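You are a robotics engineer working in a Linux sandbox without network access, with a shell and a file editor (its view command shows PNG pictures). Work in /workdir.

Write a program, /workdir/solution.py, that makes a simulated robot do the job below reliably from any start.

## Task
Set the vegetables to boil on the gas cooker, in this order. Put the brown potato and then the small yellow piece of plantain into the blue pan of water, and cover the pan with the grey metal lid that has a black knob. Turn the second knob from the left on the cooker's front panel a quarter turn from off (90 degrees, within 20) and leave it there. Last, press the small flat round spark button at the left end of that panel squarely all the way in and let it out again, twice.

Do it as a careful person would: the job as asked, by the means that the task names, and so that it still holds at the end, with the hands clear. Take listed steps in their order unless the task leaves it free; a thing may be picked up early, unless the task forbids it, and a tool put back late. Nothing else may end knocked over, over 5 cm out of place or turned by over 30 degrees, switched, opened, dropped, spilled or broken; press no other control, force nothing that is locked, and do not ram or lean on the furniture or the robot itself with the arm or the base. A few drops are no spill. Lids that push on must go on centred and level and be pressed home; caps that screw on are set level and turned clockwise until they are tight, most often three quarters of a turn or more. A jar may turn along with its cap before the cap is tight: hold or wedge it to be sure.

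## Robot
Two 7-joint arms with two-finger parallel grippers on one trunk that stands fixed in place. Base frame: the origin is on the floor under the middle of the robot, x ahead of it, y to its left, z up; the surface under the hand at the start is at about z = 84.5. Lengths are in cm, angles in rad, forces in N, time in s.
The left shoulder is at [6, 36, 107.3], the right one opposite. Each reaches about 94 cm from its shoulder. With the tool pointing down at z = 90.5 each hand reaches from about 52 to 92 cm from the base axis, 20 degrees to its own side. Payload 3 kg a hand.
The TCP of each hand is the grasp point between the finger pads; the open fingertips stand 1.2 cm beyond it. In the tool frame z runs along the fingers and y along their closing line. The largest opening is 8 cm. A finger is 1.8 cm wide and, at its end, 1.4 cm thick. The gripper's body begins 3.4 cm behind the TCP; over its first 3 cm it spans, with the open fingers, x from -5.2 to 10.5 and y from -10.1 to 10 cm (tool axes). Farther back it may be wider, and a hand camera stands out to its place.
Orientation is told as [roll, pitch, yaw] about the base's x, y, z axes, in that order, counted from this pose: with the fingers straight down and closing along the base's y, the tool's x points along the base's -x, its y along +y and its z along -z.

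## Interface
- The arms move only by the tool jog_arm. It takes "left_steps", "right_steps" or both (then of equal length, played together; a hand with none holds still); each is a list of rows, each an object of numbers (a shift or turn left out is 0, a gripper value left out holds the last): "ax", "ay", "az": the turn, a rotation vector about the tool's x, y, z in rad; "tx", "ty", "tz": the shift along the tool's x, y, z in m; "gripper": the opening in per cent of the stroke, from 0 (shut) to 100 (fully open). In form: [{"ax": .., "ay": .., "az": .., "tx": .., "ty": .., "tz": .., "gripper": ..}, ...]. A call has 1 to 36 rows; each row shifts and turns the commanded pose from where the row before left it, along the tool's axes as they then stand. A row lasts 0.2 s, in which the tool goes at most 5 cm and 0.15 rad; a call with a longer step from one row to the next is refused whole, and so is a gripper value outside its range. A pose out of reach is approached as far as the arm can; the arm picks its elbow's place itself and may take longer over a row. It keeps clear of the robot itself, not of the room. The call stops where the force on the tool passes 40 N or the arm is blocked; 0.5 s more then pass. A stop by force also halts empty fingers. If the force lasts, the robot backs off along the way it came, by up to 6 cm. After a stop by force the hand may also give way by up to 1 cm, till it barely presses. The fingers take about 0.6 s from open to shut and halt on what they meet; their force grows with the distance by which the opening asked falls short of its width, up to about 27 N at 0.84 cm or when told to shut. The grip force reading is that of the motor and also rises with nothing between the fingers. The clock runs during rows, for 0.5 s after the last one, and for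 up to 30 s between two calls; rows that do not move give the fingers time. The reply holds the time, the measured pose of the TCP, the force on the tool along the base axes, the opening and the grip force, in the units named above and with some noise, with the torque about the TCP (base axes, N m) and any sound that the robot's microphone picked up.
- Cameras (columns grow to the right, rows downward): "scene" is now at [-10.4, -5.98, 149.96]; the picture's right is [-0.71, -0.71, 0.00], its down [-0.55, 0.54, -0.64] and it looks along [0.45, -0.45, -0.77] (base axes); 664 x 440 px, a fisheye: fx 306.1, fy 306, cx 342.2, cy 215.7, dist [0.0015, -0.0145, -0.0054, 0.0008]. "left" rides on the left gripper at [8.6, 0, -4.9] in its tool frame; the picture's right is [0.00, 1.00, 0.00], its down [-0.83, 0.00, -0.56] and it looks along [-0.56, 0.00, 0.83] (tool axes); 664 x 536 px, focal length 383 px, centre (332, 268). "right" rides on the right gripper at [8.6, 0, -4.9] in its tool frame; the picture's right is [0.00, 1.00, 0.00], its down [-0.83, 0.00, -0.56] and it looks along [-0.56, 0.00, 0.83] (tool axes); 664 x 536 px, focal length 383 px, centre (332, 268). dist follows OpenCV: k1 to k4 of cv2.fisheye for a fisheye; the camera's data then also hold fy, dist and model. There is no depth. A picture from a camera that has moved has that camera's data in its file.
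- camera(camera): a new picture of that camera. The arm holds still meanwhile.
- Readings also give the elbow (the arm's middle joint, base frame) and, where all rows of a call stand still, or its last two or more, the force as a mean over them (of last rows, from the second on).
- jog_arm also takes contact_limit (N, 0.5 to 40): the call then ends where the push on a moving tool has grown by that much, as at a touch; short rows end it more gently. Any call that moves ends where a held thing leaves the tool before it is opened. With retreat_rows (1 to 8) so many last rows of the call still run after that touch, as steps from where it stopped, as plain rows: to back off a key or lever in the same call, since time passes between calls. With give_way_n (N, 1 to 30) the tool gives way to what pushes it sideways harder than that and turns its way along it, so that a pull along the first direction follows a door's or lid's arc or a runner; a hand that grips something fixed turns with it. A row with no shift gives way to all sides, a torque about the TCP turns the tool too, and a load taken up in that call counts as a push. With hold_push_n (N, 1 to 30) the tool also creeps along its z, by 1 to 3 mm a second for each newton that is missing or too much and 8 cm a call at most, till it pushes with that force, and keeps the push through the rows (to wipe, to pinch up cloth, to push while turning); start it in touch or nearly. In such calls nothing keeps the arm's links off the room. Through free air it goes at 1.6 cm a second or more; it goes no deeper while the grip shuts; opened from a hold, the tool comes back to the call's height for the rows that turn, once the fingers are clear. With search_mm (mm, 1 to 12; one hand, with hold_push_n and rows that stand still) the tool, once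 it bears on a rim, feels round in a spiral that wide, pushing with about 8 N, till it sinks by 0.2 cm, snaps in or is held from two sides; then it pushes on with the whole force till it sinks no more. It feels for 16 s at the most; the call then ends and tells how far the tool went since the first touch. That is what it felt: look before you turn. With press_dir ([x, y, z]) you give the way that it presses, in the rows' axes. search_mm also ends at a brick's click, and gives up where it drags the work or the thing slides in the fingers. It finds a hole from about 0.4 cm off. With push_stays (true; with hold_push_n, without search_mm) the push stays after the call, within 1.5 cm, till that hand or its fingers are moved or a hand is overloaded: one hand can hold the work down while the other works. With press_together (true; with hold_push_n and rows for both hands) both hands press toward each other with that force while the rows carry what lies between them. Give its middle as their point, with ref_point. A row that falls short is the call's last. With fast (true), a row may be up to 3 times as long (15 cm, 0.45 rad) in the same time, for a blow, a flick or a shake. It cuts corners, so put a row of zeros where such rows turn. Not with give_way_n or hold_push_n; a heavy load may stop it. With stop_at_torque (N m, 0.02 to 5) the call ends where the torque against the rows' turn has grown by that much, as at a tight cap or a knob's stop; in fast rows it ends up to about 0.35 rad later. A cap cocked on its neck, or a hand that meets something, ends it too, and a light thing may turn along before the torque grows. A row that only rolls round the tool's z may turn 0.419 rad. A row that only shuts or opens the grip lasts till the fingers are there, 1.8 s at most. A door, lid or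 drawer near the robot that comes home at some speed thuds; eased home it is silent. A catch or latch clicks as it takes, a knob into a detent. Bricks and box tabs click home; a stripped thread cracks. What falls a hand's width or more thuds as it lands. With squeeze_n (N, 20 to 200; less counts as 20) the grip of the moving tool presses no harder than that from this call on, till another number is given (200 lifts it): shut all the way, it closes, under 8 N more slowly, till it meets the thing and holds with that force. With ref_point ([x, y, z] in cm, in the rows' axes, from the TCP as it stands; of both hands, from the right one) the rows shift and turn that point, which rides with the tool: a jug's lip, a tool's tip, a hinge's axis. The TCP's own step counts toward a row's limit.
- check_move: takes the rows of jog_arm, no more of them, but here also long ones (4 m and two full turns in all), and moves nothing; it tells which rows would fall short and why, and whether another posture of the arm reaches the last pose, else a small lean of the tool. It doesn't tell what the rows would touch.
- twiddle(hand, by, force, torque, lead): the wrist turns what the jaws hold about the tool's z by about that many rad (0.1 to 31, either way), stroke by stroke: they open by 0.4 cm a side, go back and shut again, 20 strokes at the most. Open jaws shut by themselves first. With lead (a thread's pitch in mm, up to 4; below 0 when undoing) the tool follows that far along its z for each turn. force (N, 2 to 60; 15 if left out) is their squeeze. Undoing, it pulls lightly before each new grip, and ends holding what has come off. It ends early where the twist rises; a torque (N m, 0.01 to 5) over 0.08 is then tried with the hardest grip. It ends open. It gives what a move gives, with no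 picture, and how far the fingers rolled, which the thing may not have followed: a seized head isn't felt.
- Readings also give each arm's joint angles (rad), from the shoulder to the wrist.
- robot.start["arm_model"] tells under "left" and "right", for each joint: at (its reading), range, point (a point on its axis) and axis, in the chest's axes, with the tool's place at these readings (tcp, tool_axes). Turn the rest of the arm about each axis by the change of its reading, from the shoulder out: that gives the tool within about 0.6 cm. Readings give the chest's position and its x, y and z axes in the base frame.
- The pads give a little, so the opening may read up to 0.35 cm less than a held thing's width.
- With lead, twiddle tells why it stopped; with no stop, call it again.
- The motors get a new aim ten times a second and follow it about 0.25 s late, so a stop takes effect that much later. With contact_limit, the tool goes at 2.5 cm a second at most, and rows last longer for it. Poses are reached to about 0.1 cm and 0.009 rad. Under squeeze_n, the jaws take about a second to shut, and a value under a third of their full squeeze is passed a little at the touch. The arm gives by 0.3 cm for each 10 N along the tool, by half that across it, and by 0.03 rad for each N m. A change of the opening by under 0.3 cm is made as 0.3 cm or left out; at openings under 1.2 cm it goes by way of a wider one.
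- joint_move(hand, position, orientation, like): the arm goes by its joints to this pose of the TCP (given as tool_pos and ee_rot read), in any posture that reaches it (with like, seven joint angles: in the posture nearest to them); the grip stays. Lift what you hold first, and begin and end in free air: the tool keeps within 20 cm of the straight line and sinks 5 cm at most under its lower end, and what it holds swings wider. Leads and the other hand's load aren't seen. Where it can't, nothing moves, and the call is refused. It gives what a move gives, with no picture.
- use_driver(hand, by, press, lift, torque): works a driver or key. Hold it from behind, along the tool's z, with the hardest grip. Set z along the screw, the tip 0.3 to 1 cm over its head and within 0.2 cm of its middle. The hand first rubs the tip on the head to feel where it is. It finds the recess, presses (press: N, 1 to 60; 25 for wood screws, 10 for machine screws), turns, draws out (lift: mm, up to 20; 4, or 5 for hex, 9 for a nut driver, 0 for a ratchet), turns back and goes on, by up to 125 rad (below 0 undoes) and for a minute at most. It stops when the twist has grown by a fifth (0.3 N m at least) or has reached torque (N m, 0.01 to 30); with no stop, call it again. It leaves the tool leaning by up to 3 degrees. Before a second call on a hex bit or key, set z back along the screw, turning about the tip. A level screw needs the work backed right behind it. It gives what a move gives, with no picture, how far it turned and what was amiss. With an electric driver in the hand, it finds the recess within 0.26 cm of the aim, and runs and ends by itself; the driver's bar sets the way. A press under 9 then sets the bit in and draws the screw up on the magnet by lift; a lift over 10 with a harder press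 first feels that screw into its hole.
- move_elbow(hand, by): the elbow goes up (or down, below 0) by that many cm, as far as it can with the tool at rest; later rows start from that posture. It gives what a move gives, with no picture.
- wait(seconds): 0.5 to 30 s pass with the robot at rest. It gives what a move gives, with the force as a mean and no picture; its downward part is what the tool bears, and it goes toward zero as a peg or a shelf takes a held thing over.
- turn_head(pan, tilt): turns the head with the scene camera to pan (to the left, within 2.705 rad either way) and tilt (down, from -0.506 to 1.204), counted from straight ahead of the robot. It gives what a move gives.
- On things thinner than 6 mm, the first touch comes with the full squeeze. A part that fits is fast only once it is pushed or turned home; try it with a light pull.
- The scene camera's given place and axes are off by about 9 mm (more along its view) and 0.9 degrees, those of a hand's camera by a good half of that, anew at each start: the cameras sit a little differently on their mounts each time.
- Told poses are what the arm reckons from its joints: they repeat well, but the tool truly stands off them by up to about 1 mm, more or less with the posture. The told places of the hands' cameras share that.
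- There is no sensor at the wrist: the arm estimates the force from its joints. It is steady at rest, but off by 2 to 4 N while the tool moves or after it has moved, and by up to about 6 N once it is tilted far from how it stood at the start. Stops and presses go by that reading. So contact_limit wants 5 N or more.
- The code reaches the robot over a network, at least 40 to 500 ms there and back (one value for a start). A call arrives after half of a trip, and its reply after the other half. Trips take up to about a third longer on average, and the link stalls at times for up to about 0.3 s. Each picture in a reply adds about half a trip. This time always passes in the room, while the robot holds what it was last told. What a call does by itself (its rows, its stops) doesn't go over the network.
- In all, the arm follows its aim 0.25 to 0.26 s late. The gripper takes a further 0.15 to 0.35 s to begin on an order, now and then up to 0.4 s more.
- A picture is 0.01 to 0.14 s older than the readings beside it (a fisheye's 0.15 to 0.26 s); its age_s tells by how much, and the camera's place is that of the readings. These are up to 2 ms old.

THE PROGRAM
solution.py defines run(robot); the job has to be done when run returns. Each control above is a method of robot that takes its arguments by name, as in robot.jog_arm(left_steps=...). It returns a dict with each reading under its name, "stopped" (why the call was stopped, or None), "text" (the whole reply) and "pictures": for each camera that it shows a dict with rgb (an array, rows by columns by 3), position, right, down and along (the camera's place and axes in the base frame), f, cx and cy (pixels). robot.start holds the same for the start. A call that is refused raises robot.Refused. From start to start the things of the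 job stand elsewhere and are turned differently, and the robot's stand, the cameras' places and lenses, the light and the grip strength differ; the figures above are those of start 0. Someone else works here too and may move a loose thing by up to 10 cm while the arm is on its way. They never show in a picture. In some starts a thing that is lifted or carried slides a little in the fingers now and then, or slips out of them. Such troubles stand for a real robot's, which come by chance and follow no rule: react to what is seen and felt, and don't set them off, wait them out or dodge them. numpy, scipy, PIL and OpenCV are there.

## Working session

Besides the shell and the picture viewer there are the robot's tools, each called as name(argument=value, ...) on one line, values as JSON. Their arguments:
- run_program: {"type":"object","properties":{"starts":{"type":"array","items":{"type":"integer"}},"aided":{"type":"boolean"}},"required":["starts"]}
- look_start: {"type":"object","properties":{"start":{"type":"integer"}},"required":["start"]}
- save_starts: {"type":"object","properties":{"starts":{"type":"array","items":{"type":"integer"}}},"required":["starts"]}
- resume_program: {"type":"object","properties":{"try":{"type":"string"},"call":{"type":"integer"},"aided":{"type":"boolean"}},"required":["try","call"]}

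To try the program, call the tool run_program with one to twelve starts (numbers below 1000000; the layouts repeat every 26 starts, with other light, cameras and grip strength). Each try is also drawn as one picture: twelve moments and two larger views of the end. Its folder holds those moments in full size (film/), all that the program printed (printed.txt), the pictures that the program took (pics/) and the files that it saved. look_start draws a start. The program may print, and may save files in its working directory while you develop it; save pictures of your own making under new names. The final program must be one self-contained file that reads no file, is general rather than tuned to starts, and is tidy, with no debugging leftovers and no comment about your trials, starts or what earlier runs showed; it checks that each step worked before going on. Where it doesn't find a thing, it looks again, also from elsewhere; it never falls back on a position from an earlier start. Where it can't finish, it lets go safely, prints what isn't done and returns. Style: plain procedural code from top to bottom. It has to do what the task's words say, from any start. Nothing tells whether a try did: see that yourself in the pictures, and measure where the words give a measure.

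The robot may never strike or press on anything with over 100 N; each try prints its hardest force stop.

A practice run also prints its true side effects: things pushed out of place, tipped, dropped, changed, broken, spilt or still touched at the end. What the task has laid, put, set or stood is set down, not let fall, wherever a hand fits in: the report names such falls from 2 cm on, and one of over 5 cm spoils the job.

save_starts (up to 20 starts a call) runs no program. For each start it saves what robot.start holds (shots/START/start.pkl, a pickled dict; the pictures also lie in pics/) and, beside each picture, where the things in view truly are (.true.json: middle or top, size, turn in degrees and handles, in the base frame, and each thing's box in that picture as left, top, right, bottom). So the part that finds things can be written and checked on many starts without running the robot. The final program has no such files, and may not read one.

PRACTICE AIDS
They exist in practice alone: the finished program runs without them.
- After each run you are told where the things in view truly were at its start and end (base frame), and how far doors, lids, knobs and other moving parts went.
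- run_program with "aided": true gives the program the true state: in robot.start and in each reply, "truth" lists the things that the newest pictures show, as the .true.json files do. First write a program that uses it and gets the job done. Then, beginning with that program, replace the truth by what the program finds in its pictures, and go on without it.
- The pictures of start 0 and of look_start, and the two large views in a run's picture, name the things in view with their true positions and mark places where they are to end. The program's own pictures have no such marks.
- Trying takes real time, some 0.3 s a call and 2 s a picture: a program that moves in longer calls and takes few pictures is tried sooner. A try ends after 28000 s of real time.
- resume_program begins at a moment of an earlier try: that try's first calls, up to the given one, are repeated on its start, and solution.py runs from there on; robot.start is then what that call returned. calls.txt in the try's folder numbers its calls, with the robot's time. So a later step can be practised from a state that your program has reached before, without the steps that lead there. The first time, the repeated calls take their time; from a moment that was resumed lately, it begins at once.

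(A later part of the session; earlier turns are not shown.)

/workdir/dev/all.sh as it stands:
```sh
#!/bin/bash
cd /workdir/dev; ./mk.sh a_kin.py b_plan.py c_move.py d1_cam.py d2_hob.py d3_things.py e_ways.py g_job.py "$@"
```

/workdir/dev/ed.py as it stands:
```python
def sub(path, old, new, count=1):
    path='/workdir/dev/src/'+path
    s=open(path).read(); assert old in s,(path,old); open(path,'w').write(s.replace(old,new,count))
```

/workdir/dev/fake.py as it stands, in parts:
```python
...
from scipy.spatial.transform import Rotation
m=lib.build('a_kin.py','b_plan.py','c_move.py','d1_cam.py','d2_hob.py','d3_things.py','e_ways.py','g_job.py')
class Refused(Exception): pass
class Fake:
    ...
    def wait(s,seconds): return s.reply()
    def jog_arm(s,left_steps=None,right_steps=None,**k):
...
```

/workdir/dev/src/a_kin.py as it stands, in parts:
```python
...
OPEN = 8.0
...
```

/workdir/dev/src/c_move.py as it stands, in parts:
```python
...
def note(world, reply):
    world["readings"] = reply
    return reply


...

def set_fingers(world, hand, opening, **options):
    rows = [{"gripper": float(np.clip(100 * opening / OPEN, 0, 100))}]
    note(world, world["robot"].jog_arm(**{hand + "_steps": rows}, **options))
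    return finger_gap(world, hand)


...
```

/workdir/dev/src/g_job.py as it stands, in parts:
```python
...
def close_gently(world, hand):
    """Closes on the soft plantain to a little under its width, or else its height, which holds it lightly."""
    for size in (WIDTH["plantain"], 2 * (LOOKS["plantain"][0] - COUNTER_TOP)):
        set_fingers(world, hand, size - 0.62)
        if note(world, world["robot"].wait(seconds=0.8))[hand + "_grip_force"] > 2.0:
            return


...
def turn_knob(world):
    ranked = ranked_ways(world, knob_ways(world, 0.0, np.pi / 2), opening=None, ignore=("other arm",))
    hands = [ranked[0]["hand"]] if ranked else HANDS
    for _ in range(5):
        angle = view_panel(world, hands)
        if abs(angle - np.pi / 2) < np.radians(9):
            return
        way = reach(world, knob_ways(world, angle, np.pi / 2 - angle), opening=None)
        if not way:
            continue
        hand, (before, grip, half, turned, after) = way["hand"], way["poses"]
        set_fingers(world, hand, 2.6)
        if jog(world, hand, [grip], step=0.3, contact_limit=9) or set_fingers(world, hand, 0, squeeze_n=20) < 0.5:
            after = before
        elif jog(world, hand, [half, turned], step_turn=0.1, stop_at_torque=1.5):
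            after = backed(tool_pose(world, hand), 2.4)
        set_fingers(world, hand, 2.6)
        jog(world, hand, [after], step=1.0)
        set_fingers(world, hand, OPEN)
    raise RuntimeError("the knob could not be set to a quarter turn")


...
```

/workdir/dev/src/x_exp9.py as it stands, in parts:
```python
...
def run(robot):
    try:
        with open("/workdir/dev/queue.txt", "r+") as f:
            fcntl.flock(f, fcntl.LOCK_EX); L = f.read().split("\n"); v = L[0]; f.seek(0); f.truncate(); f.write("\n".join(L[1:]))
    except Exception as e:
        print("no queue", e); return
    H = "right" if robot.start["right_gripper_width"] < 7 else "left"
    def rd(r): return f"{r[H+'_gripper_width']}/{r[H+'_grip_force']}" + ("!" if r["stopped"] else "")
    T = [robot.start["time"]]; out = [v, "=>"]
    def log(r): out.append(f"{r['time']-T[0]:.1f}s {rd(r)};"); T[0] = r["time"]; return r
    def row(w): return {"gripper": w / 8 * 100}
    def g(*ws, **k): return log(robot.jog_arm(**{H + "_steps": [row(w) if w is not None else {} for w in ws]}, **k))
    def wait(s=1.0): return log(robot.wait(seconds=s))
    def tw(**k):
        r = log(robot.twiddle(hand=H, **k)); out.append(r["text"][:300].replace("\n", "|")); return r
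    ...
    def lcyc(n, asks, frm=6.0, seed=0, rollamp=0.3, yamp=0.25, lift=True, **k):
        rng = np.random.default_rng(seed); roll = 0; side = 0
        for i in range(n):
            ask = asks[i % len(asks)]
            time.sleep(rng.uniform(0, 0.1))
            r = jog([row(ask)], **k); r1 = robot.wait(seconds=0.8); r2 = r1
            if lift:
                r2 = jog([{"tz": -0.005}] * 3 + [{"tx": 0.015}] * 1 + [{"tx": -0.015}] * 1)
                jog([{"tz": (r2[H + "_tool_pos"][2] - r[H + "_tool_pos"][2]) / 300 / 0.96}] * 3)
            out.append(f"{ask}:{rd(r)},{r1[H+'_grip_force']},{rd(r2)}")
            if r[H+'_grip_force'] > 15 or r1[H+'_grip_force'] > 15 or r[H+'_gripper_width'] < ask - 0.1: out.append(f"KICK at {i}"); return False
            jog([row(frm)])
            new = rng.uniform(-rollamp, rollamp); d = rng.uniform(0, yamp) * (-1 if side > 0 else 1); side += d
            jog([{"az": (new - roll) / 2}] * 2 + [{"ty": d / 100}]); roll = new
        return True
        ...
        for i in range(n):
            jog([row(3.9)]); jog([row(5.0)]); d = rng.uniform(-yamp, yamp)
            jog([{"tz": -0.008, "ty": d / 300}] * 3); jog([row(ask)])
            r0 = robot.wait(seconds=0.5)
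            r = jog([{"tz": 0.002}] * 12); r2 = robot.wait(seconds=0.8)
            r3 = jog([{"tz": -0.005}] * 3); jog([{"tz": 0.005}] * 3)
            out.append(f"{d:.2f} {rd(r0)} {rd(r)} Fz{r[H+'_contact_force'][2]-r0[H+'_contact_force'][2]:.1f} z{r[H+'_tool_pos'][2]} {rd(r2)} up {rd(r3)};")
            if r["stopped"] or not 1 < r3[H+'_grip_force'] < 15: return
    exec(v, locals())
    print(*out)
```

```bash
cd /workdir/dev; printf '%s\n' 'g(0); g(8); [(out.append(f"\n{a}:"), g(a), wait(0.5), wait(1.5), jog([row(8)])) for a in (5.9,5.8,5.7,5.6,5.5,5.4,5.3,5.2,5.0)]; [(out.append(f"\nslow {a}:"), g(a, squeeze_n=20), wait(0.5), wait(1.5), jog([row(7)], squeeze_n=200)) for a in (5.7,5.5,5.3)]' > queue.txt; sed -i 's/exec(v, locals())/exec(v, dict(locals()))/' src/x_exp9.py; cp src/x_exp9.py /workdir/solution.py
```

```text
(no output)
```

resume_program(try="076_start3", call=37)

```text
start 3: the program ran to its end; ended at 138 s after 50 calls; force stops 0; side effects: none; picture: runs/113_start3/film.png
truly, at the start (base frame, cm): potato middle [91.8, 27.3, 91.2], turned -35.0 degrees; milk pan middle [72.0, -14.4, 91.9], turned -90.0 degrees; fried plantain piece middle [62.9, 20.9, 89.9], turned -66.0 degrees; pot lid middle [79.5, -31.0, 89.9], turned -90.0 degrees; front left ring knob middle [53.5, -13.7, 79.8], turned to 0.0 degrees (shut 0.0, open 150.0); spark button middle [54.3, 1.6, 79.6], slid to -0.0 (shut 0.0, open 0.3); burner cap middle [72.0, -31.0, 86.3], turned -90.0 degrees; front right ring knob middle [53.5, -21.7, 79.8], turned to 0.0 degrees (shut 0.0, open 150.0); back right ring knob middle [53.5, -29.7, 79.8], turned to 0.0 degrees (shut 0.0, open 150.0); pan support middle [83.5, -31.0, 86.1], turned -90.0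 degrees; oven knob middle [53.5, -38.2, 79.8], turned to 0.0 degrees (shut 0.0, open 190.0)
truly, at the end (base frame, cm): potato middle [91.8, 27.3, 91.2], turned -35.0 degrees; milk pan middle [72.0, -14.4, 91.9], turned -90.0 degrees; fried plantain piece middle [62.9, 20.9, 89.9], turned -66.0 degrees; pot lid middle [79.5, -31.0, 89.9], turned -90.0 degrees; front left ring knob middle [53.5, -13.7, 79.8], turned to 0.0 degrees (shut 0.0, open 150.0); spark button middle [54.3, 1.6, 79.6], slid to -0.0 (shut 0.0, open 0.3); dish soap tub middle [106.2, 25.5, 91.8], turned -128.0 degrees; dish sponge middle [106.2, 25.5, 93.8]; burner cap middle [95.0, -7.4, 86.3], turned -90.0 degrees; pan support middle [83.5, -7.4, 86.1], turned -90.0 degrees; hot tap middle [107.8, 64.0, 93.9], turned to 0.0 degrees (shut 0.0, open 120.0)
truly, parts that move: front left ring knob turns from 0 (shut) to 150 (open) degrees: 0 at the start, 0 to 0 on the way, 0 at the end; spark button slides from 0 (shut) to 3 (open) mm: -0 at the start, -0 to -0 on the way, -0 at the end; front right ring knob turns from 0 (shut) to 150 (open) degrees: 0 at the start, 0 to 0 on the way, 0 at the end; back right ring knob turns from 0 (shut) to 150 (open) degrees: 0 at the start, 0 to 0 on the way, 0 at the end; oven knob turns from 0 (shut) to 190 (open) degrees: 0 at the start, 0 to 0 on the way, 0 at the end; back left ring knob turns from 0 (shut) to 150 (open) degrees: 0 at the start, 0 to 0 on the way, 0 at the end; tap spout turns from -50 (shut) to 50 (open) degrees: -42 at the start, -42 to -42 on the way, -42 at the end; hot tap turns from 0 (shut) to 120 (open) degrees: 0 at the start, 0 to 0 on the way, 0 at the end
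g(0); g(8); [(out.append(f"\n{a}:"), g(a), wait(0.5), wait(1.5), jog([row(8)])) for a in (5.9,5.8,5.7,5.6,5.5,5.4,5.3,5.2,5.0)]; [(out.append(f"\nslow {a}:"), g(a, squeeze_n=20), wait(0.5), wait(1.5), jog([row(7)], squeeze_n=200)) for a in (5.7,5.5,5.3)] => 1.9s 5.64/43.4; 1.2s 7.99/0.0; 
5.9: 1.1s 5.9/0.0; 1.1s 5.9/0.1; 2.1s 5.9/0.1; 
5.8: 2.2s 5.81/0.1; 1.1s 5.81/0.0; 2.1s 5.81/0.0; 
5.7: 2.2s 5.76/1.9; 1.0s 5.76/2.2; 2.1s 5.76/2.0; 
5.6: 2.6s 5.69/16.9; 1.0s 5.69/17.2; 2.1s 5.69/17.2; 
5.5: 2.6s 5.69/16.7; 1.0s 5.69/16.7; 2.1s 5.69/17.0; 
5.4: 2.2s 5.69/20.5; 1.0s 5.66/20.6; 2.1s 5.66/20.7; 
5.3: 2.6s 5.66/28.5; 1.1s 5.66/29.1; 2.1s 5.66/28.9; 
5.2: 2.4s 5.66/33.2; 1.1s 5.66/33.3; 2.1s 5.64/33.5; 
5.0: 3.2s 5.64/42.6; 1.0s 5.64/42.3; 2.1s 5.64/41.9; 
slow 5.7: 3.0s 5.74/2.3; 1.1s 5.74/2.4; 2.0s 5.74/2.1; 
slow 5.5: 2.6s 5.69/15.3; 1.1s 5.69/17.0; 2.1s 5.69/16.5; 
slow 5.3: 2.9s 5.69/16.8; 1.1s 5.69/17.0; 2.1s 5.69/17.2;
```

```bash
cd /workdir/runs; grep "take>" 028_start0/log.txt | grep -v pic | cut -c1-120 | head -8; cd /workdir/dev;  printf '%s\n' 'H="right"; g(0); g(8); [(out.append(f"\n{a}:"), g(a), wait(0.5), wait(1.5), jog([row(8)])) for a in (5.9,5.8,5.7,5.6,5.5,5.4,5.3,5.2,5.0)]' > queue.txt; sed -i 's/    H = "right" if robot.start\["right_gripper_width"\] < 7 else "left"/    H = "right" if robot.start["right_gripper_width"] < 7 or v.startswith("H=\\"right") else "left"/' src/x_exp9.py; cp src/x_exp9.py /workdir/solution.py; grep -n 'H = ' src/x_exp9.py
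```

```text
24 t38 jog_a r take>reach>jog [32.8, 39.2, 99.8] w 8.01 0.0 F [0.2, -1.6, -1.0] 
26 t39 jog_a r take>set_fingers [32.8, 39.2, 99.8] w 8.01 0.1 F [-0.1, -1.3, -1.8] 
27 t40 jog_a r take>jog [33.5, 39.2, 95.9] w 8.01 0.1 F [-0.4, -0.2, 0.0] 
29 t43 jog_a r take>jog [34.4, 39.5, 91.0] w 8.01 0.0 F [-0.6, -2.2, 0.3] 
30 t45 jog_a r take>set_fingers [34.4, 39.5, 91.0] w 5.71 27.1 F [-0.3, -1.2, -0.4] 
31 t46 jog_a r take>jog [34.4, 39.4, 91.8] w 5.71 27.2 F [0.0, -1.7, -2.7] 
56 t82 jog_a r take>reach>jog [3.5, 40.7, 99.9] w 7.98 0.0 F [0.2, -1.7, -0.2] 
58 t83 jog_a r take>set_fingers [3.5, 40.7, 99.9] w 5.98 0.0 F [0.1, -1.6, -0.4] 
8:    H = "right" if robot.start["right_gripper_width"] < 7 or v.startswith("H=\"right") else "left"
```

resume_program(try="028_start0", call=29)

```text
start 0: the program ran to its end; ended at 100 s after 38 calls; force stops 0; side effects: none; picture: runs/114_start0/film.png
truly, at the start (base frame, cm): potato middle [84.1, -40.8, 91.2], turned 142.0 degrees; milk pan middle [44.3, -57.6, 91.9], turned -135.0 degrees; fried plantain piece middle [63.0, -17.7, 89.9], turned -49.0 degrees; pot lid middle [37.8, -74.6, 89.9], turned -135.0 degrees; front left ring knob middle [31.7, -44.0, 79.8], turned to 0.0 degrees (shut 0.0, open 150.0); spark button middle [43.1, -33.7, 79.6], slid to -0.0 (shut 0.0, open 0.3)
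truly, at the end (base frame, cm): potato middle [83.9, -40.7, 91.2], turned 139.0 degrees; milk pan middle [44.3, -57.6, 91.9], turned -135.0 degrees; fried plantain piece middle [63.0, -17.7, 89.9], turned -49.0 degrees; spark button middle [43.1, -33.7, 79.6], slid to -0.0 (shut 0.0, open 0.3); dish soap tub middle [96.7, -53.5, 91.8], turned -173.0 degrees; dish sponge middle [96.7, -53.5, 93.8]; pan support middle [57.4, -60.7, 86.1], turned -135.0 degrees; burner cap middle [65.5, -68.9, 86.3], turned -135.0 degrees; hot tap middle [125.0, -27.4, 93.9], turned to 0.0 degrees (shut 0.0, open 120.0)
truly, parts that move: front left ring knob turns from 0 (shut) to 150 (open) degrees: 0 at the start, 0 to 0 on the way, 0 at the end; spark button slides from 0 (shut) to 3 (open) mm: -0 at the start, -0 to -0 on the way, -0 at the end; back left ring knob turns from 0 (shut) to 150 (open) degrees: 0 at the start, 0 to 0 on the way, 0 at the end; front right ring knob turns from 0 (shut) to 150 (open) degrees: 0 at the start, 0 to 0 on the way, 0 at the end; hot tap turns from 0 (shut) to 120 (open) degrees: 0 at the start, 0 to 0 on the way, 0 at the end
H="right"; g(0); g(8); [(out.append(f"\n{a}:"), g(a), wait(0.5), wait(1.5), jog([row(8)])) for a in (5.9,5.8,5.7,5.6,5.5,5.4,5.3,5.2,5.0)] => 1.7s 5.71/27.0; 1.2s 8.01/0.1; 
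5.9: 1.2s 5.92/0.0; 1.1s 5.92/0.0; 2.1s 5.92/0.2; 
5.8: 2.4s 5.81/0.5; 1.1s 5.81/0.1; 2.1s 5.81/0.2; 
5.7: 2.5s 5.67/7.6; 1.1s 5.67/7.7; 2.1s 5.67/8.3; 
5.6: 2.4s 5.6/26.6; 1.1s 5.6/26.5; 2.1s 5.6/26.7; 
5.5: 3.1s 5.6/16.1; 1.1s 5.6/16.2; 2.0s 5.6/16.1; 
5.4: 3.2s 5.6/16.4; 1.1s 5.6/16.4; 2.1s 5.6/16.5; 
5.3: 3.1s 5.6/15.8; 1.0s 5.6/16.1; 2.1s 5.6/16.5; 
5.2: 3.1s 5.6/16.6; 1.1s 5.6/16.2; 2.1s 5.6/15.9; 
5.0: 2.9s 5.6/15.7; 1.1s 5.6/16.0; 2.1s 5.6/16.5;
```

```bash
cd /workdir/runs; grep -B2 -A6 "t71 jog_a.*close_gently" 01*/log.txt | cut -c1-170; grep -B1 -m1 "close_gently" 028_start0/log.txt 029_start16/log.txt 029_start36/log.txt| cut -c1-150; cd /workdir/dev; python - <<'P'
from ed import sub
sub('x_exp9.py','''            out.append(f"{ask}:{rd(r)},{r1[H+'_grip_force']},{rd(r2)}")
            if r[H+'_grip_force'] > 15 or r1[H+'_grip_force'] > 15 or r[H+'_gripper_width'] < ask - 0.1: out.append(f"KICK at {i}"); return False''',
'''            out.append(f"{r1[H+'_gripper_width']*100-300:.0f}/{r1[H+'_grip_force']:.0f}" + "!" * bool(r["stopped"]) + "?" * bool(lift and r2["stopped"]) + "L" * (r2[H+'_grip_force'] < 0.7))
            if r[H+'_grip_force'] > 15 or r1[H+'_grip_force'] > 15 or r1[H+'_grip_force'] < 0.7: out.append(f"KICK at {i} {rd(r)} {rd(r1)} {rd(r2)}"); return False''')
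P
cp src/x_exp9.py /workdir/solution.py; printf '%s\n' 'lcyc(50,[3.54],seed=2)' 'lcyc(50,[3.47],seed=3)' > queue.txt
```

```text
010_start16/log.txt-50 t67 jog_a l pick_up>jog [11.2, 38.1, 95.9] w 5.96 0.0 F [-1.8, 2.0, 0.3] 
010_start16/log.txt-51 t70 jog_a l pick_up>jog [11.2, 38.1, 90.9] w 5.96 0.0 F [-1.7, 0.6, 1.7] 
010_start16/log.txt:52 t71 jog_a l pick_up>close_gently>set_fingers [11.2, 38.1, 90.9] w 3.37 25.7 F [-1.1, 1.7, 0.4] 
010_start16/log.txt-53 t72 wait r pick_up>close_gently [-47.7, 3.1, 111.5] w 7.99 0.0 F [-1.8, -1.3, -0.5] 
010_start16/log.txt-54 t73 jog_a l pick_up>close_gently>set_fingers [11.2, 38.1, 90.9] w 3.11 2.3 F [-1.0, 1.8, 0.1] 
010_start16/log.txt-55 t74 wait r pick_up>close_gently [-47.7, 3.1, 111.5] w 7.99 0.2 F [-1.6, -1.1, -0.7] 
010_start16/log.txt-56 t76 jog_a l pick_up>close_gently>set_fingers [11.2, 38.1, 90.9] w 2.94 9.4 F [-1.1, 1.8, 0.2] 
010_start16/log.txt-57 t77 wait r pick_up>close_gently [-47.7, 3.1, 111.5] w 7.99 0.1 F [-1.7, -1.4, -0.7] 
010_start16/log.txt-58 t78 jog_a l pick_up>jog [11.2, 38.0, 91.9] w 2.94 8.9 F [-2.2, 1.0, -0.4] 
028_start0/log.txt-61 t88 jog_a r take>jog [3.6, 40.7, 90.9] w 5.98 0.1 F [0.2, 0.0, -0.1] 
028_start0/log.txt:62 t89 jog_a r take>close_gently>set_fingers [3.6, 40.7, 90.9] w 3.43 6.6 F [0.5, -0.8, -0.2] 
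--
029_start16/log.txt-88 t130 jog_a r take>jog [11.8, 38.5, 90.7] w 6.01 0.1 F [-1.5, -0.3, 0.9] 
029_start16/log.txt:89 t132 jog_a r take>close_gently>set_fingers [11.8, 38.5, 90.7] w 3.14 0.6 F [-2.3, -0.5, 0.5] STOP stopped in row 1 (right hand)
--
029_start36/log.txt-64 t115 jog_a r take>jog [34.4, 41.8, 90.9] w 5.96 0.0 F [0.0, 1.3, 2.5] 
029_start36/log.txt:65 t118 jog_a r take>close_gently>set_fingers [34.4, 41.8, 90.9] w 3.37 9.1 F [-0.1, 1.4, 2.3] 
```

resume_program(try="076_start3", call=90)

```text
start 3: the program ran to its end; ended at 216 s after 52 calls; force stops 0; side effects: plantain piece broken; picture: runs/115_start3/film.png
truly, at the start (base frame, cm): potato middle [91.8, 27.3, 91.2], turned -35.0 degrees; milk pan middle [72.0, -14.4, 91.9], turned -90.0 degrees; fried plantain piece middle [62.9, 20.9, 89.9], turned -66.0 degrees; pot lid middle [79.5, -31.0, 89.9], turned -90.0 degrees; front left ring knob middle [53.5, -13.7, 79.8], turned to 0.0 degrees (shut 0.0, open 150.0); spark button middle [54.3, 1.6, 79.6], slid to -0.0 (shut 0.0, open 0.3); burner cap middle [72.0, -31.0, 86.3], turned -90.0 degrees; front right ring knob middle [53.5, -21.7, 79.8], turned to 0.0 degrees (shut 0.0, open 150.0); back right ring knob middle [53.5, -29.7, 79.8], turned to 0.0 degrees (shut 0.0, open 150.0); pan support middle [83.5, -31.0, 86.1], turned -90.0 degrees; oven knob middle [53.5, -38.2, 79.8], turned to 0.0 degrees (shut 0.0, open 190.0)
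truly, at the end (base frame, cm): potato middle [70.4, -4.3, 90.4], turned -115.0 degrees; milk pan middle [72.0, -14.4, 91.9], turned -90.0 degrees; fried plantain piece middle [63.0, 20.9, 89.9], turned -65.0 degrees; pot lid middle [79.5, -31.0, 89.9], turned -90.0 degrees; front left ring knob middle [53.5, -13.7, 79.8], turned to 0.0 degrees (shut 0.0, open 150.0); spark button middle [54.3, 1.6, 79.6], slid to -0.0 (shut 0.0, open 0.3); back left ring knob middle [53.5, -5.7, 79.8], turned to 0.0 degrees (shut 0.0, open 150.0); pan support middle [83.5, -7.4, 86.1], turned -90.0 degrees; burner cap middle [95.0, -7.4, 86.3], turned -90.0 degrees; dish soap tub middle [106.2, 25.5, 91.8], turned -128.0 degrees; dish sponge middle [106.2, 25.5, 93.8]; front right ring knob middle [53.5, -21.7, 79.8], turned to 0.0 degrees (shut 0.0, open 150.0)
truly, parts that move: front left ring knob turns from 0 (shut) to 150 (open) degrees: 0 at the start, 0 to 0 on the way, 0 at the end; spark button slides from 0 (shut) to 3 (open) mm: -0 at the start, -0 to -0 on the way, -0 at the end; front right ring knob turns from 0 (shut) to 150 (open) degrees: 0 at the start, 0 to 0 on the way, 0 at the end; back right ring knob turns from 0 (shut) to 150 (open) degrees: 0 at the start, 0 to 0 on the way, 0 at the end; oven knob turns from 0 (shut) to 190 (open) degrees: 0 at the start, 0 to 0 on the way, 0 at the end; back left ring knob turns from 0 (shut) to 150 (open) degrees: 0 at the start, 0 to 0 on the way, 0 at the end
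lcyc(50,[3.54],seed=2) => 55/2! 48/5! 43/6 46/5! 46/4! 46/5! 46/5! 46/5 55/0!L KICK at 8 2.93/16.1! 3.55/0.0 3.55/0.1
```

resume_program(try="076_start3", call=90)

```text
start 3: the program ran to its end; ended at 152 s after 4 calls; force stops 0; side effects: plantain piece broken; picture: runs/116_start3/film.png
truly, at the start (base frame, cm): potato middle [91.8, 27.3, 91.2], turned -35.0 degrees; milk pan middle [72.0, -14.4, 91.9], turned -90.0 degrees; fried plantain piece middle [62.9, 20.9, 89.9], turned -66.0 degrees; pot lid middle [79.5, -31.0, 89.9], turned -90.0 degrees; front left ring knob middle [53.5, -13.7, 79.8], turned to 0.0 degrees (shut 0.0, open 150.0); spark button middle [54.3, 1.6, 79.6], slid to -0.0 (shut 0.0, open 0.3); burner cap middle [72.0, -31.0, 86.3], turned -90.0 degrees; front right ring knob middle [53.5, -21.7, 79.8], turned to 0.0 degrees (shut 0.0, open 150.0); back right ring knob middle [53.5, -29.7, 79.8], turned to 0.0 degrees (shut 0.0, open 150.0); pan support middle [83.5, -31.0, 86.1], turned -90.0 degrees; oven knob middle [53.5, -38.2, 79.8], turned to 0.0 degrees (shut 0.0, open 190.0)
truly, at the end (base frame, cm): potato middle [70.4, -4.3, 90.4], turned -115.0 degrees; milk pan middle [72.0, -14.4, 91.9], turned -90.0 degrees; fried plantain piece middle [63.1, 20.8, 89.9], turned -64.0 degrees; pot lid middle [79.5, -31.0, 89.9], turned -90.0 degrees; front left ring knob middle [53.5, -13.7, 79.8], turned to 0.0 degrees (shut 0.0, open 150.0); spark button middle [54.3, 1.6, 79.6], slid to -0.0 (shut 0.0, open 0.3); back left ring knob middle [53.5, -5.7, 79.8], turned to 0.0 degrees (shut 0.0, open 150.0); pan support middle [83.5, -7.4, 86.1], turned -90.0 degrees; burner cap middle [95.0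, -7.4, 86.3], turned -90.0 degrees; dish soap tub middle [106.2, 25.5, 91.8], turned -128.0 degrees; dish sponge middle [106.2, 25.5, 93.8]; front right ring knob middle [53.5, -21.7, 79.8], turned to 0.0 degrees (shut 0.0, open 150.0)
truly, parts that move: front left ring knob turns from 0 (shut) to 150 (open) degrees: 0 at the start, 0 to 0 on the way, 0 at the end; spark button slides from 0 (shut) to 3 (open) mm: -0 at the start, -0 to -0 on the way, -0 at the end; front right ring knob turns from 0 (shut) to 150 (open) degrees: 0 at the start, 0 to 0 on the way, 0 at the end; back right ring knob turns from 0 (shut) to 150 (open) degrees: 0 at the start, 0 to 0 on the way, 0 at the end; oven knob turns from 0 (shut) to 190 (open) degrees: 0 at the start, 0 to 0 on the way, 0 at the end; back left ring knob turns from 0 (shut) to 150 (open) degrees: 0 at the start, 0 to 0 on the way, 0 at the end
lcyc(50,[3.47],seed=3) => 48/0!L KICK at 0 2.86/16.7! 3.48/0.0 3.48/0.0
```

```bash
cd /workdir/dev; cp src/x_exp9.py /workdir/solution.py; printf '%s\n' 'cyc(45,3.08,frm=4.8,seed=1,rollamp=0.3,yamp=0.25)' 'cyc(45,3.08,frm=4.8,seed=2,rollamp=0.3,yamp=0.25)' 'cyc(45,3.08,frm=4.8,seed=3,rollamp=0.3,yamp=0.25)' > queue.txt
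```

```text
(no output)
```

resume_program(try="028_start0", call=61)

```text
start 0: the program ran to its end; ended at 334 s after 180 calls; force stops 0; side effects: plantain piece is still touched; picture: runs/117_start0/film.png
truly, at the start (base frame, cm): potato middle [84.1, -40.8, 91.2], turned 142.0 degrees; milk pan middle [44.3, -57.6, 91.9], turned -135.0 degrees; fried plantain piece middle [63.0, -17.7, 89.9], turned -49.0 degrees; pot lid middle [37.8, -74.6, 89.9], turned -135.0 degrees; front left ring knob middle [31.7, -44.0, 79.8], turned to 0.0 degrees (shut 0.0, open 150.0); spark button middle [43.1, -33.7, 79.6], slid to -0.0 (shut 0.0, open 0.3)
truly, at the end (base frame, cm): potato middle [48.2, -52.9, 90.5], turned 79.0 degrees; milk pan middle [44.2, -57.6, 91.9], turned -135.0 degrees; fried plantain piece middle [63.2, -17.8, 89.9], turned -48.0 degrees; front left ring knob middle [31.7, -44.0, 79.8], turned to 0.0 degrees (shut 0.0, open 150.0); spark button middle [43.1, -33.7, 79.6], slid to -0.0 (shut 0.0, open 0.3); back left ring knob middle [37.3, -38.3, 79.8], turned to 0.0 degrees (shut 0.0, open 150.0); pan support middle [57.4, -60.7, 86.1], turned -135.0 degrees
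truly, parts that move: front left ring knob turns from 0 (shut) to 150 (open) degrees: 0 at the start, 0 to 0 on the way, 0 at the end; spark button slides from 0 (shut) to 3 (open) mm: -0 at the start, -0 to -0 on the way, -0 at the end; back left ring knob turns from 0 (shut) to 150 (open) degrees: 0 at the start, 0 to 0 on the way, 0 at the end; front right ring knob turns from 0 (shut) to 150 (open) degrees: 0 at the start, 0 to 0 on the way, 0 at the end; hot tap turns from 0 (shut) to 120 (open) degrees: 0 at the start, 0 to 0 on the way, 0 at the end; oven door turns from 0 (shut) to 88 (open) degrees: -0 at the start, -0 to -0 on the way, -0 at the end
cyc(45,3.08,frm=4.8,seed=1,rollamp=0.3,yamp=0.25) => ['3.36/9', '3.36/10'] ['3.36/10', '3.36/10'] stops 0 none in 45;
```

resume_program(try="029_start16", call=88)

```text
start 16: the program ran to its end; ended at 396 s after 180 calls; force stops 0; side effects: plantain piece broken; plantain piece is still touched; picture: runs/118_start16/film.png
truly, at the start (base frame, cm): potato middle [95.9, 27.9, 91.2], turned -65.0 degrees; milk pan middle [82.0, -14.4, 91.9], turned -90.0 degrees; fried plantain piece middle [74.7, 24.4, 89.9], turned 6.0 degrees; pot lid middle [89.5, -31.0, 89.9], turned -90.0 degrees; front left ring knob middle [63.5, -13.7, 79.8], turned to 0.0 degrees (shut 0.0, open 150.0); spark button middle [64.3, 1.6, 79.6], slid to -0.0 (shut 0.0, open 0.3); back right ring knob middle [63.5, -29.7, 79.8], turned to 0.0 degrees (shut 0.0, open 150.0); front right ring knob middle [63.5, -21.7, 79.8], turned to 0.0 degrees (shut 0.0, open 150.0); oven knob middle [63.5, -38.2, 79.8], turned to 0.0 degrees (shut 0.0, open 190.0)
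truly, at the end (base frame, cm): milk pan middle [81.6, -14.1, 91.9], turned -91.0 degrees; fried plantain piece middle [75.1, 24.7, 89.9], turned 5.0 degrees; pot lid middle [89.5, -31.0, 89.9], turned -90.0 degrees; back left ring knob middle [63.5, -5.7, 79.8], turned to 0.0 degrees (shut 0.0, open 150.0); pan support middle [93.5, -7.4, 86.1], turned -90.0 degrees; dish soap tub middle [116.2, 25.5, 91.8], turned -128.0 degrees; dish sponge middle [116.2, 25.5, 93.8]
truly, parts that move: front left ring knob turns from 0 (shut) to 150 (open) degrees: 0 at the start, 0 to 0 on the way, 0 at the end; spark button slides from 0 (shut) to 3 (open) mm: -0 at the start, -0 to -0 on the way, -0 at the end; back right ring knob turns from 0 (shut) to 150 (open) degrees: 0 at the start, 0 to 0 on the way, 0 at the end; front right ring knob turns from 0 (shut) to 150 (open) degrees: 0 at the start, 0 to 0 on the way, 0 at the end; oven knob turns from 0 (shut) to 190 (open) degrees: 0 at the start, 0 to 0 on the way, 0 at the end; back left ring knob turns from 0 (shut) to 150 (open) degrees: 0 at the start, 0 to 0 on the way, 0 at the end; hot tap turns from 0 (shut) to 120 (open) degrees: 0 at the start, 0 to 0 on the way, 0 at the end; tap spout turns from -50 (shut) to 50 (open) degrees: -42 at the start, -42 to -42 on the way, -42 at the end
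cyc(45,3.08,frm=4.8,seed=2,rollamp=0.3,yamp=0.25) => ['3.26/8', '3.25/9'] ['3.21/6', '3.25/8'] stops 0 none in 45;
```

resume_program(try="029_start36", call=64)

```text
start 36: the program ran to its end; ended at 429 s after 180 calls; force stops 0; side effects: plantain piece is still touched; picture: runs/119_start36/film.png
truly, at the start (base frame, cm): potato middle [61.5, -20.0, 91.2], turned 50.0 degrees; milk pan middle [47.8, -54.0, 91.9], turned -135.0 degrees; fried plantain piece middle [82.7, -39.9, 89.9], turned -54.0 degrees; pot lid middle [41.4, -71.1, 89.9], turned -135.0 degrees; front left ring knob middle [35.2, -40.4, 79.8], turned to 0.0 degrees (shut 0.0, open 150.0); spark button middle [46.6, -30.2, 79.6], slid to -0.0 (shut 0.0, open 0.3); burner cap middle [36.1, -65.8, 86.3], turned -135.0 degrees; pan support middle [60.9, -57.2, 86.1], turned -135.0 degrees; pan support middle [44.2, -73.9, 86.1], turned -135.0 degrees; front right ring knob middle [29.5, -46.1, 79.8], turned to 0.0 degrees (shut 0.0, open 150.0); back left ring knob middle [40.9, -34.8, 79.8], turned to 0.0 degrees (shut 0.0, open 150.0)
truly, at the end (base frame, cm): potato middle [54.8, -49.7, 90.5], turned -55.0 degrees; milk pan middle [47.7, -54.1, 91.9], turned -135.0 degrees; fried plantain piece middle [88.9, -35.5, 89.9], turned -57.0 degrees; pot lid middle [41.4, -71.1, 89.9], turned -135.0 degrees; front left ring knob middle [35.2, -40.4, 79.8], turned to 0.0 degrees (shut 0.0, open 150.0); spark button middle [46.6, -30.2, 79.6], slid to -0.0 (shut 0.0, open 0.3); dish soap tub middle [100.2, -50.0, 91.8], turned -173.0 degrees; dish sponge middle [100.2, -50.0, 93.8]; pan support middle [60.9, -57.2, 86.1], turned -135.0 degrees; hot tap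 middle [128.6, -23.9, 93.9], turned to 0.0 degrees (shut 0.0, open 120.0)
truly, parts that move: front left ring knob turns from 0 (shut) to 150 (open) degrees: 0 at the start, 0 to 0 on the way, 0 at the end; spark button slides from 0 (shut) to 3 (open) mm: -0 at the start, -0 to -0 on the way, -0 at the end; front right ring knob turns from 0 (shut) to 150 (open) degrees: 0 at the start, 0 to 0 on the way, 0 at the end; back left ring knob turns from 0 (shut) to 150 (open) degrees: 0 at the start, 0 to 0 on the way, 0 at the end; oven door turns from 0 (shut) to 88 (open) degrees: -0 at the start, -0 to -0 on the way, -0 at the end; hot tap turns from 0 (shut) to 120 (open) degrees: 0 at the start, 0 to 0 on the way, 0 at the end
cyc(45,3.08,frm=4.8,seed=3,rollamp=0.3,yamp=0.25) => ['3.26/14', '3.29/12'] ['3.26/13', '3.26/13'] stops 0 none in 45;
```

```bash
cd /workdir/dev; cp src/x_exp9.py /workdir/solution.py; printf '%s\n' 'cyc(12,3.18,frm=4.8,seed=2,rollamp=0.3,yamp=0.25); g(6)' 'cyc(40,3.18,frm=4.8,seed=4,rollamp=0.3,yamp=0.25); g(6)' 'cyc(40,3.18,frm=4.68,seed=5,rollamp=0.3,yamp=0.25); g(6)' 'cyc(40,3.18,frm=4.9,seed=6,rollamp=0.3,yamp=0.25); g(6)' > queue.txt
```

```text
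(no output)
```

resume_program(try="029_start16", call=88)

```text
start 16: the program ran to its end; ended at 199 s after 49 calls; force stops 0; side effects: none; picture: runs/120_start16/film.png
truly, at the start (base frame, cm): potato middle [95.9, 27.9, 91.2], turned -65.0 degrees; milk pan middle [82.0, -14.4, 91.9], turned -90.0 degrees; fried plantain piece middle [74.7, 24.4, 89.9], turned 6.0 degrees; pot lid middle [89.5, -31.0, 89.9], turned -90.0 degrees; front left ring knob middle [63.5, -13.7, 79.8], turned to 0.0 degrees (shut 0.0, open 150.0); spark button middle [64.3, 1.6, 79.6], slid to -0.0 (shut 0.0, open 0.3); back right ring knob middle [63.5, -29.7, 79.8], turned to 0.0 degrees (shut 0.0, open 150.0); front right ring knob middle [63.5, -21.7, 79.8], turned to 0.0 degrees (shut 0.0, open 150.0); oven knob middle [63.5, -38.2, 79.8], turned to 0.0 degrees (shut 0.0, open 190.0)
truly, at the end (base frame, cm): milk pan middle [81.6, -14.1, 91.9], turned -91.0 degrees; fried plantain piece middle [74.7, 24.6, 89.9], turned 4.0 degrees; pot lid middle [89.5, -31.0, 89.9], turned -90.0 degrees; back left ring knob middle [63.5, -5.7, 79.8], turned to 0.0 degrees (shut 0.0, open 150.0); pan support middle [93.5, -7.4, 86.1], turned -90.0 degrees; dish soap tub middle [116.2, 25.5, 91.8], turned -128.0 degrees; dish sponge middle [116.2, 25.5, 93.8]
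truly, parts that move: front left ring knob turns from 0 (shut) to 150 (open) degrees: 0 at the start, 0 to 0 on the way, 0 at the end; spark button slides from 0 (shut) to 3 (open) mm: -0 at the start, -0 to -0 on the way, -0 at the end; back right ring knob turns from 0 (shut) to 150 (open) degrees: 0 at the start, 0 to 0 on the way, 0 at the end; front right ring knob turns from 0 (shut) to 150 (open) degrees: 0 at the start, 0 to 0 on the way, 0 at the end; oven knob turns from 0 (shut) to 190 (open) degrees: 0 at the start, 0 to 0 on the way, 0 at the end; back left ring knob turns from 0 (shut) to 150 (open) degrees: 0 at the start, 0 to 0 on the way, 0 at the end
cyc(12,3.18,frm=4.8,seed=2,rollamp=0.3,yamp=0.25); g(6) => ['3.33/8', '3.33/7'] ['3.28/7', '3.33/7'] stops 0 none in 12; 69.6s 6.03/0.1;
```

resume_program(try="076_start3", call=90)

```text
start 3: the program ran to its end; ended at 269 s after 85 calls; force stops 0; side effects: plantain piece broken; picture: runs/121_start3/film.png
truly, at the start (base frame, cm): potato middle [91.8, 27.3, 91.2], turned -35.0 degrees; milk pan middle [72.0, -14.4, 91.9], turned -90.0 degrees; fried plantain piece middle [62.9, 20.9, 89.9], turned -66.0 degrees; pot lid middle [79.5, -31.0, 89.9], turned -90.0 degrees; front left ring knob middle [53.5, -13.7, 79.8], turned to 0.0 degrees (shut 0.0, open 150.0); spark button middle [54.3, 1.6, 79.6], slid to -0.0 (shut 0.0, open 0.3); burner cap middle [72.0, -31.0, 86.3], turned -90.0 degrees; front right ring knob middle [53.5, -21.7, 79.8], turned to 0.0 degrees (shut 0.0, open 150.0); back right ring knob middle [53.5, -29.7, 79.8], turned to 0.0 degrees (shut 0.0, open 150.0); pan support middle [83.5, -31.0, 86.1], turned -90.0 degrees; oven knob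 middle [53.5, -38.2, 79.8], turned to 0.0 degrees (shut 0.0, open 190.0)
truly, at the end (base frame, cm): potato middle [70.4, -4.3, 90.4], turned -115.0 degrees; milk pan middle [72.0, -14.4, 91.9], turned -90.0 degrees; fried plantain piece middle [63.0, 20.8, 89.9], turned -64.0 degrees; pot lid middle [79.5, -31.0, 89.9], turned -90.0 degrees; front left ring knob middle [53.5, -13.7, 79.8], turned to 0.0 degrees (shut 0.0, open 150.0); spark button middle [54.3, 1.6, 79.6], slid to -0.0 (shut 0.0, open 0.3); back left ring knob middle [53.5, -5.7, 79.8], turned to 0.0 degrees (shut 0.0, open 150.0); pan support middle [83.5, -7.4, 86.1], turned -90.0 degrees; burner cap middle [95.0, -7.4, 86.3], turned -90.0 degrees; dish soap tub middle [106.2, 25.5, 91.8], turned -128.0 degrees; dish sponge middle [106.2, 25.5, 93.8]; front right ring knob middle [53.5, -21.7, 79.8], turned to 0.0 degrees (shut 0.0, open 150.0)
truly, parts that move: front left ring knob turns from 0 (shut) to 150 (open) degrees: 0 at the start, 0 to 0 on the way, 0 at the end; spark button slides from 0 (shut) to 3 (open) mm: -0 at the start, -0 to -0 on the way, -0 at the end; front right ring knob turns from 0 (shut) to 150 (open) degrees: 0 at the start, 0 to 0 on the way, 0 at the end; back right ring knob turns from 0 (shut) to 150 (open) degrees: 0 at the start, 0 to 0 on the way, 0 at the end; oven knob turns from 0 (shut) to 190 (open) degrees: 0 at the start, 0 to 0 on the way, 0 at the end; back left ring knob turns from 0 (shut) to 150 (open) degrees: 0 at the start, 0 to 0 on the way, 0 at the end
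cyc(40,3.18,frm=4.8,seed=4,rollamp=0.3,yamp=0.25); g(6) => ['3.31/10', '3.31/10'] ['3.29/9', '3.29/9', '3.14/0!'] stops 1 KICK at 20 roll -0.00 d -0.24 123.1s 6.05/0.1;
```

resume_program(try="076_start3", call=90)

```text
start 3: the program ran to its end; ended at 159 s after 9 calls; force stops 0; side effects: plantain piece broken; picture: runs/122_start3/film.png
truly, at the start (base frame, cm): potato middle [91.8, 27.3, 91.2], turned -35.0 degrees; milk pan middle [72.0, -14.4, 91.9], turned -90.0 degrees; fried plantain piece middle [62.9, 20.9, 89.9], turned -66.0 degrees; pot lid middle [79.5, -31.0, 89.9], turned -90.0 degrees; front left ring knob middle [53.5, -13.7, 79.8], turned to 0.0 degrees (shut 0.0, open 150.0); spark button middle [54.3, 1.6, 79.6], slid to -0.0 (shut 0.0, open 0.3); burner cap middle [72.0, -31.0, 86.3], turned -90.0 degrees; front right ring knob middle [53.5, -21.7, 79.8], turned to 0.0 degrees (shut 0.0, open 150.0); back right ring knob middle [53.5, -29.7, 79.8], turned to 0.0 degrees (shut 0.0, open 150.0); pan support middle [83.5, -31.0, 86.1], turned -90.0 degrees; oven knob middle [53.5, -38.2, 79.8], turned to 0.0 degrees (shut 0.0, open 190.0)
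truly, at the end (base frame, cm): potato middle [70.4, -4.3, 90.4], turned -115.0 degrees; milk pan middle [72.0, -14.4, 91.9], turned -90.0 degrees; fried plantain piece middle [63.2, 20.7, 89.9], turned -69.0 degrees; pot lid middle [79.5, -31.0, 89.9], turned -90.0 degrees; front left ring knob middle [53.5, -13.7, 79.8], turned to 0.0 degrees (shut 0.0, open 150.0); spark button middle [54.3, 1.6, 79.6], slid to -0.0 (shut 0.0, open 0.3); back left ring knob middle [53.5, -5.7, 79.8], turned to 0.0 degrees (shut 0.0, open 150.0); pan support middle [83.5, -7.4, 86.1], turned -90.0 degrees; burner cap middle [95.0, -7.4, 86.3], turned -90.0 degrees; dish soap tub middle [106.2, 25.5, 91.8], turned -128.0 degrees; dish sponge middle [106.2, 25.5, 93.8]; front right ring knob middle [53.5, -21.7, 79.8], turned to 0.0 degrees (shut 0.0, open 150.0)
truly, parts that move: front left ring knob turns from 0 (shut) to 150 (open) degrees: 0 at the start, 0 to 0 on the way, 0 at the end; spark button slides from 0 (shut) to 3 (open) mm: -0 at the start, -0 to -0 on the way, -0 at the end; front right ring knob turns from 0 (shut) to 150 (open) degrees: 0 at the start, 0 to 0 on the way, 0 at the end; back right ring knob turns from 0 (shut) to 150 (open) degrees: 0 at the start, 0 to 0 on the way, 0 at the end; oven knob turns from 0 (shut) to 190 (open) degrees: 0 at the start, 0 to 0 on the way, 0 at the end; back left ring knob turns from 0 (shut) to 150 (open) degrees: 0 at the start, 0 to 0 on the way, 0 at the end
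cyc(40,3.18,frm=4.68,seed=5,rollamp=0.3,yamp=0.25); g(6) => ['3.29/10', '3.22/0'] ['3.29/10', '3.22/0'] stops 0 KICK at 1 roll -0.13 d -0.01 12.3s 6.0/0.0;
```

resume_program(try="076_start3", call=90)

```text
start 3: the program ran to its end; ended at 154 s after 5 calls; force stops 0; side effects: plantain piece broken; picture: runs/123_start3/film.png
truly, at the start (base frame, cm): potato middle [91.8, 27.3, 91.2], turned -35.0 degrees; milk pan middle [72.0, -14.4, 91.9], turned -90.0 degrees; fried plantain piece middle [62.9, 20.9, 89.9], turned -66.0 degrees; pot lid middle [79.5, -31.0, 89.9], turned -90.0 degrees; front left ring knob middle [53.5, -13.7, 79.8], turned to 0.0 degrees (shut 0.0, open 150.0); spark button middle [54.3, 1.6, 79.6], slid to -0.0 (shut 0.0, open 0.3); burner cap middle [72.0, -31.0, 86.3], turned -90.0 degrees; front right ring knob middle [53.5, -21.7, 79.8], turned to 0.0 degrees (shut 0.0, open 150.0); back right ring knob middle [53.5, -29.7, 79.8], turned to 0.0 degrees (shut 0.0, open 150.0); pan support middle [83.5, -31.0, 86.1], turned -90.0 degrees; oven knob middle [53.5, -38.2, 79.8], turned to 0.0 degrees (shut 0.0, open 190.0)
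truly, at the end (base frame, cm): potato middle [70.4, -4.3, 90.4], turned -115.0 degrees; milk pan middle [72.0, -14.4, 91.9], turned -90.0 degrees; fried plantain piece middle [63.2, 20.9, 89.9], turned -64.0 degrees; pot lid middle [79.5, -31.0, 89.9], turned -90.0 degrees; front left ring knob middle [53.5, -13.7, 79.8], turned to 0.0 degrees (shut 0.0, open 150.0); spark button middle [54.3, 1.6, 79.6], slid to -0.0 (shut 0.0, open 0.3); back left ring knob middle [53.5, -5.7, 79.8], turned to 0.0 degrees (shut 0.0, open 150.0); pan support middle [83.5, -7.4, 86.1], turned -90.0 degrees; burner cap middle [95.0, -7.4, 86.3], turned -90.0 degrees; dish soap tub middle [106.2, 25.5, 91.8], turned -128.0 degrees; dish sponge middle [106.2, 25.5, 93.8]; front right ring knob middle [53.5, -21.7, 79.8], turned to 0.0 degrees (shut 0.0, open 150.0)
truly, parts that move: front left ring knob turns from 0 (shut) to 150 (open) degrees: 0 at the start, 0 to 0 on the way, 0 at the end; spark button slides from 0 (shut) to 3 (open) mm: -0 at the start, -0 to -0 on the way, -0 at the end; front right ring knob turns from 0 (shut) to 150 (open) degrees: 0 at the start, 0 to 0 on the way, 0 at the end; back right ring knob turns from 0 (shut) to 150 (open) degrees: 0 at the start, 0 to 0 on the way, 0 at the end; oven knob turns from 0 (shut) to 190 (open) degrees: 0 at the start, 0 to 0 on the way, 0 at the end; back left ring knob turns from 0 (shut) to 150 (open) degrees: 0 at the start, 0 to 0 on the way, 0 at the end
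cyc(40,3.18,frm=4.9,seed=6,rollamp=0.3,yamp=0.25); g(6) => ['3.17/0!'] ['3.17/0!'] stops 1 KICK at 0 roll 0.02 d 0.09 7.4s 5.95/0.0;
```

```bash
cd /workdir/dev; python - <<'P'
from ed import sub
sub('c_move.py','''def set_fingers(world, hand, opening, **options):
    rows = [{"gripper": float(np.clip(100 * opening / OPEN, 0, 100))}]
    note(world, world["robot"].jog_arm(**{hand + "_steps": rows}, **options))
''','''def set_fingers(world, hand, opening, gently=False):
    rows = [{"gripper": float(np.clip(100 * opening / OPEN, 0, 100))}]
    note(world, world["robot"].jog_arm(**{hand + "_steps": rows}, squeeze_n=20 if gently else 200))
''')
sub('g_job.py','set_fingers(world, hand, 0, squeeze_n=20)','set_fingers(world, hand, 0, gently=True)')
sub('g_job.py','''    """Closes on the soft plantain to a little under its width, or else its height, which holds it lightly."""''',
'''    """Closes slowly on the soft plantain to a little under its width, or else its height, which holds it lightly."""''')
sub('g_job.py','''        set_fingers(world, hand, size - 0.62)
        if note(world, world["robot"].wait(seconds=0.8))''','''        set_fingers(world, hand, size - 0.55, gently=True)
        if note(world, world["robot"].wait(seconds=1.2))''')
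P
./all.sh z_debug.py; grep -n "squeeze_n" fake.py | head -3; (OMP_NUM_THREADS=1 timeout 500 python fake.py 2 2>&1 | tail -3 | cut -c1-200); ./all.sh z_debug.py; tail -3 /workdir/solution.py
```

```text
    knob, lid = (values_at(picture["tones"].mean(2), project(picture, place + radius * AROUND[None] - drop * UP))
                           ~~~~~~~^^^^^^^^^
KeyError: 'tones'
    finally:
        start = {k: v for k, v in robot.start.items()}
        pickle.dump(dict(shots=_DEBUG["shots"], start=start), open("data.pkl", "wb"))
```

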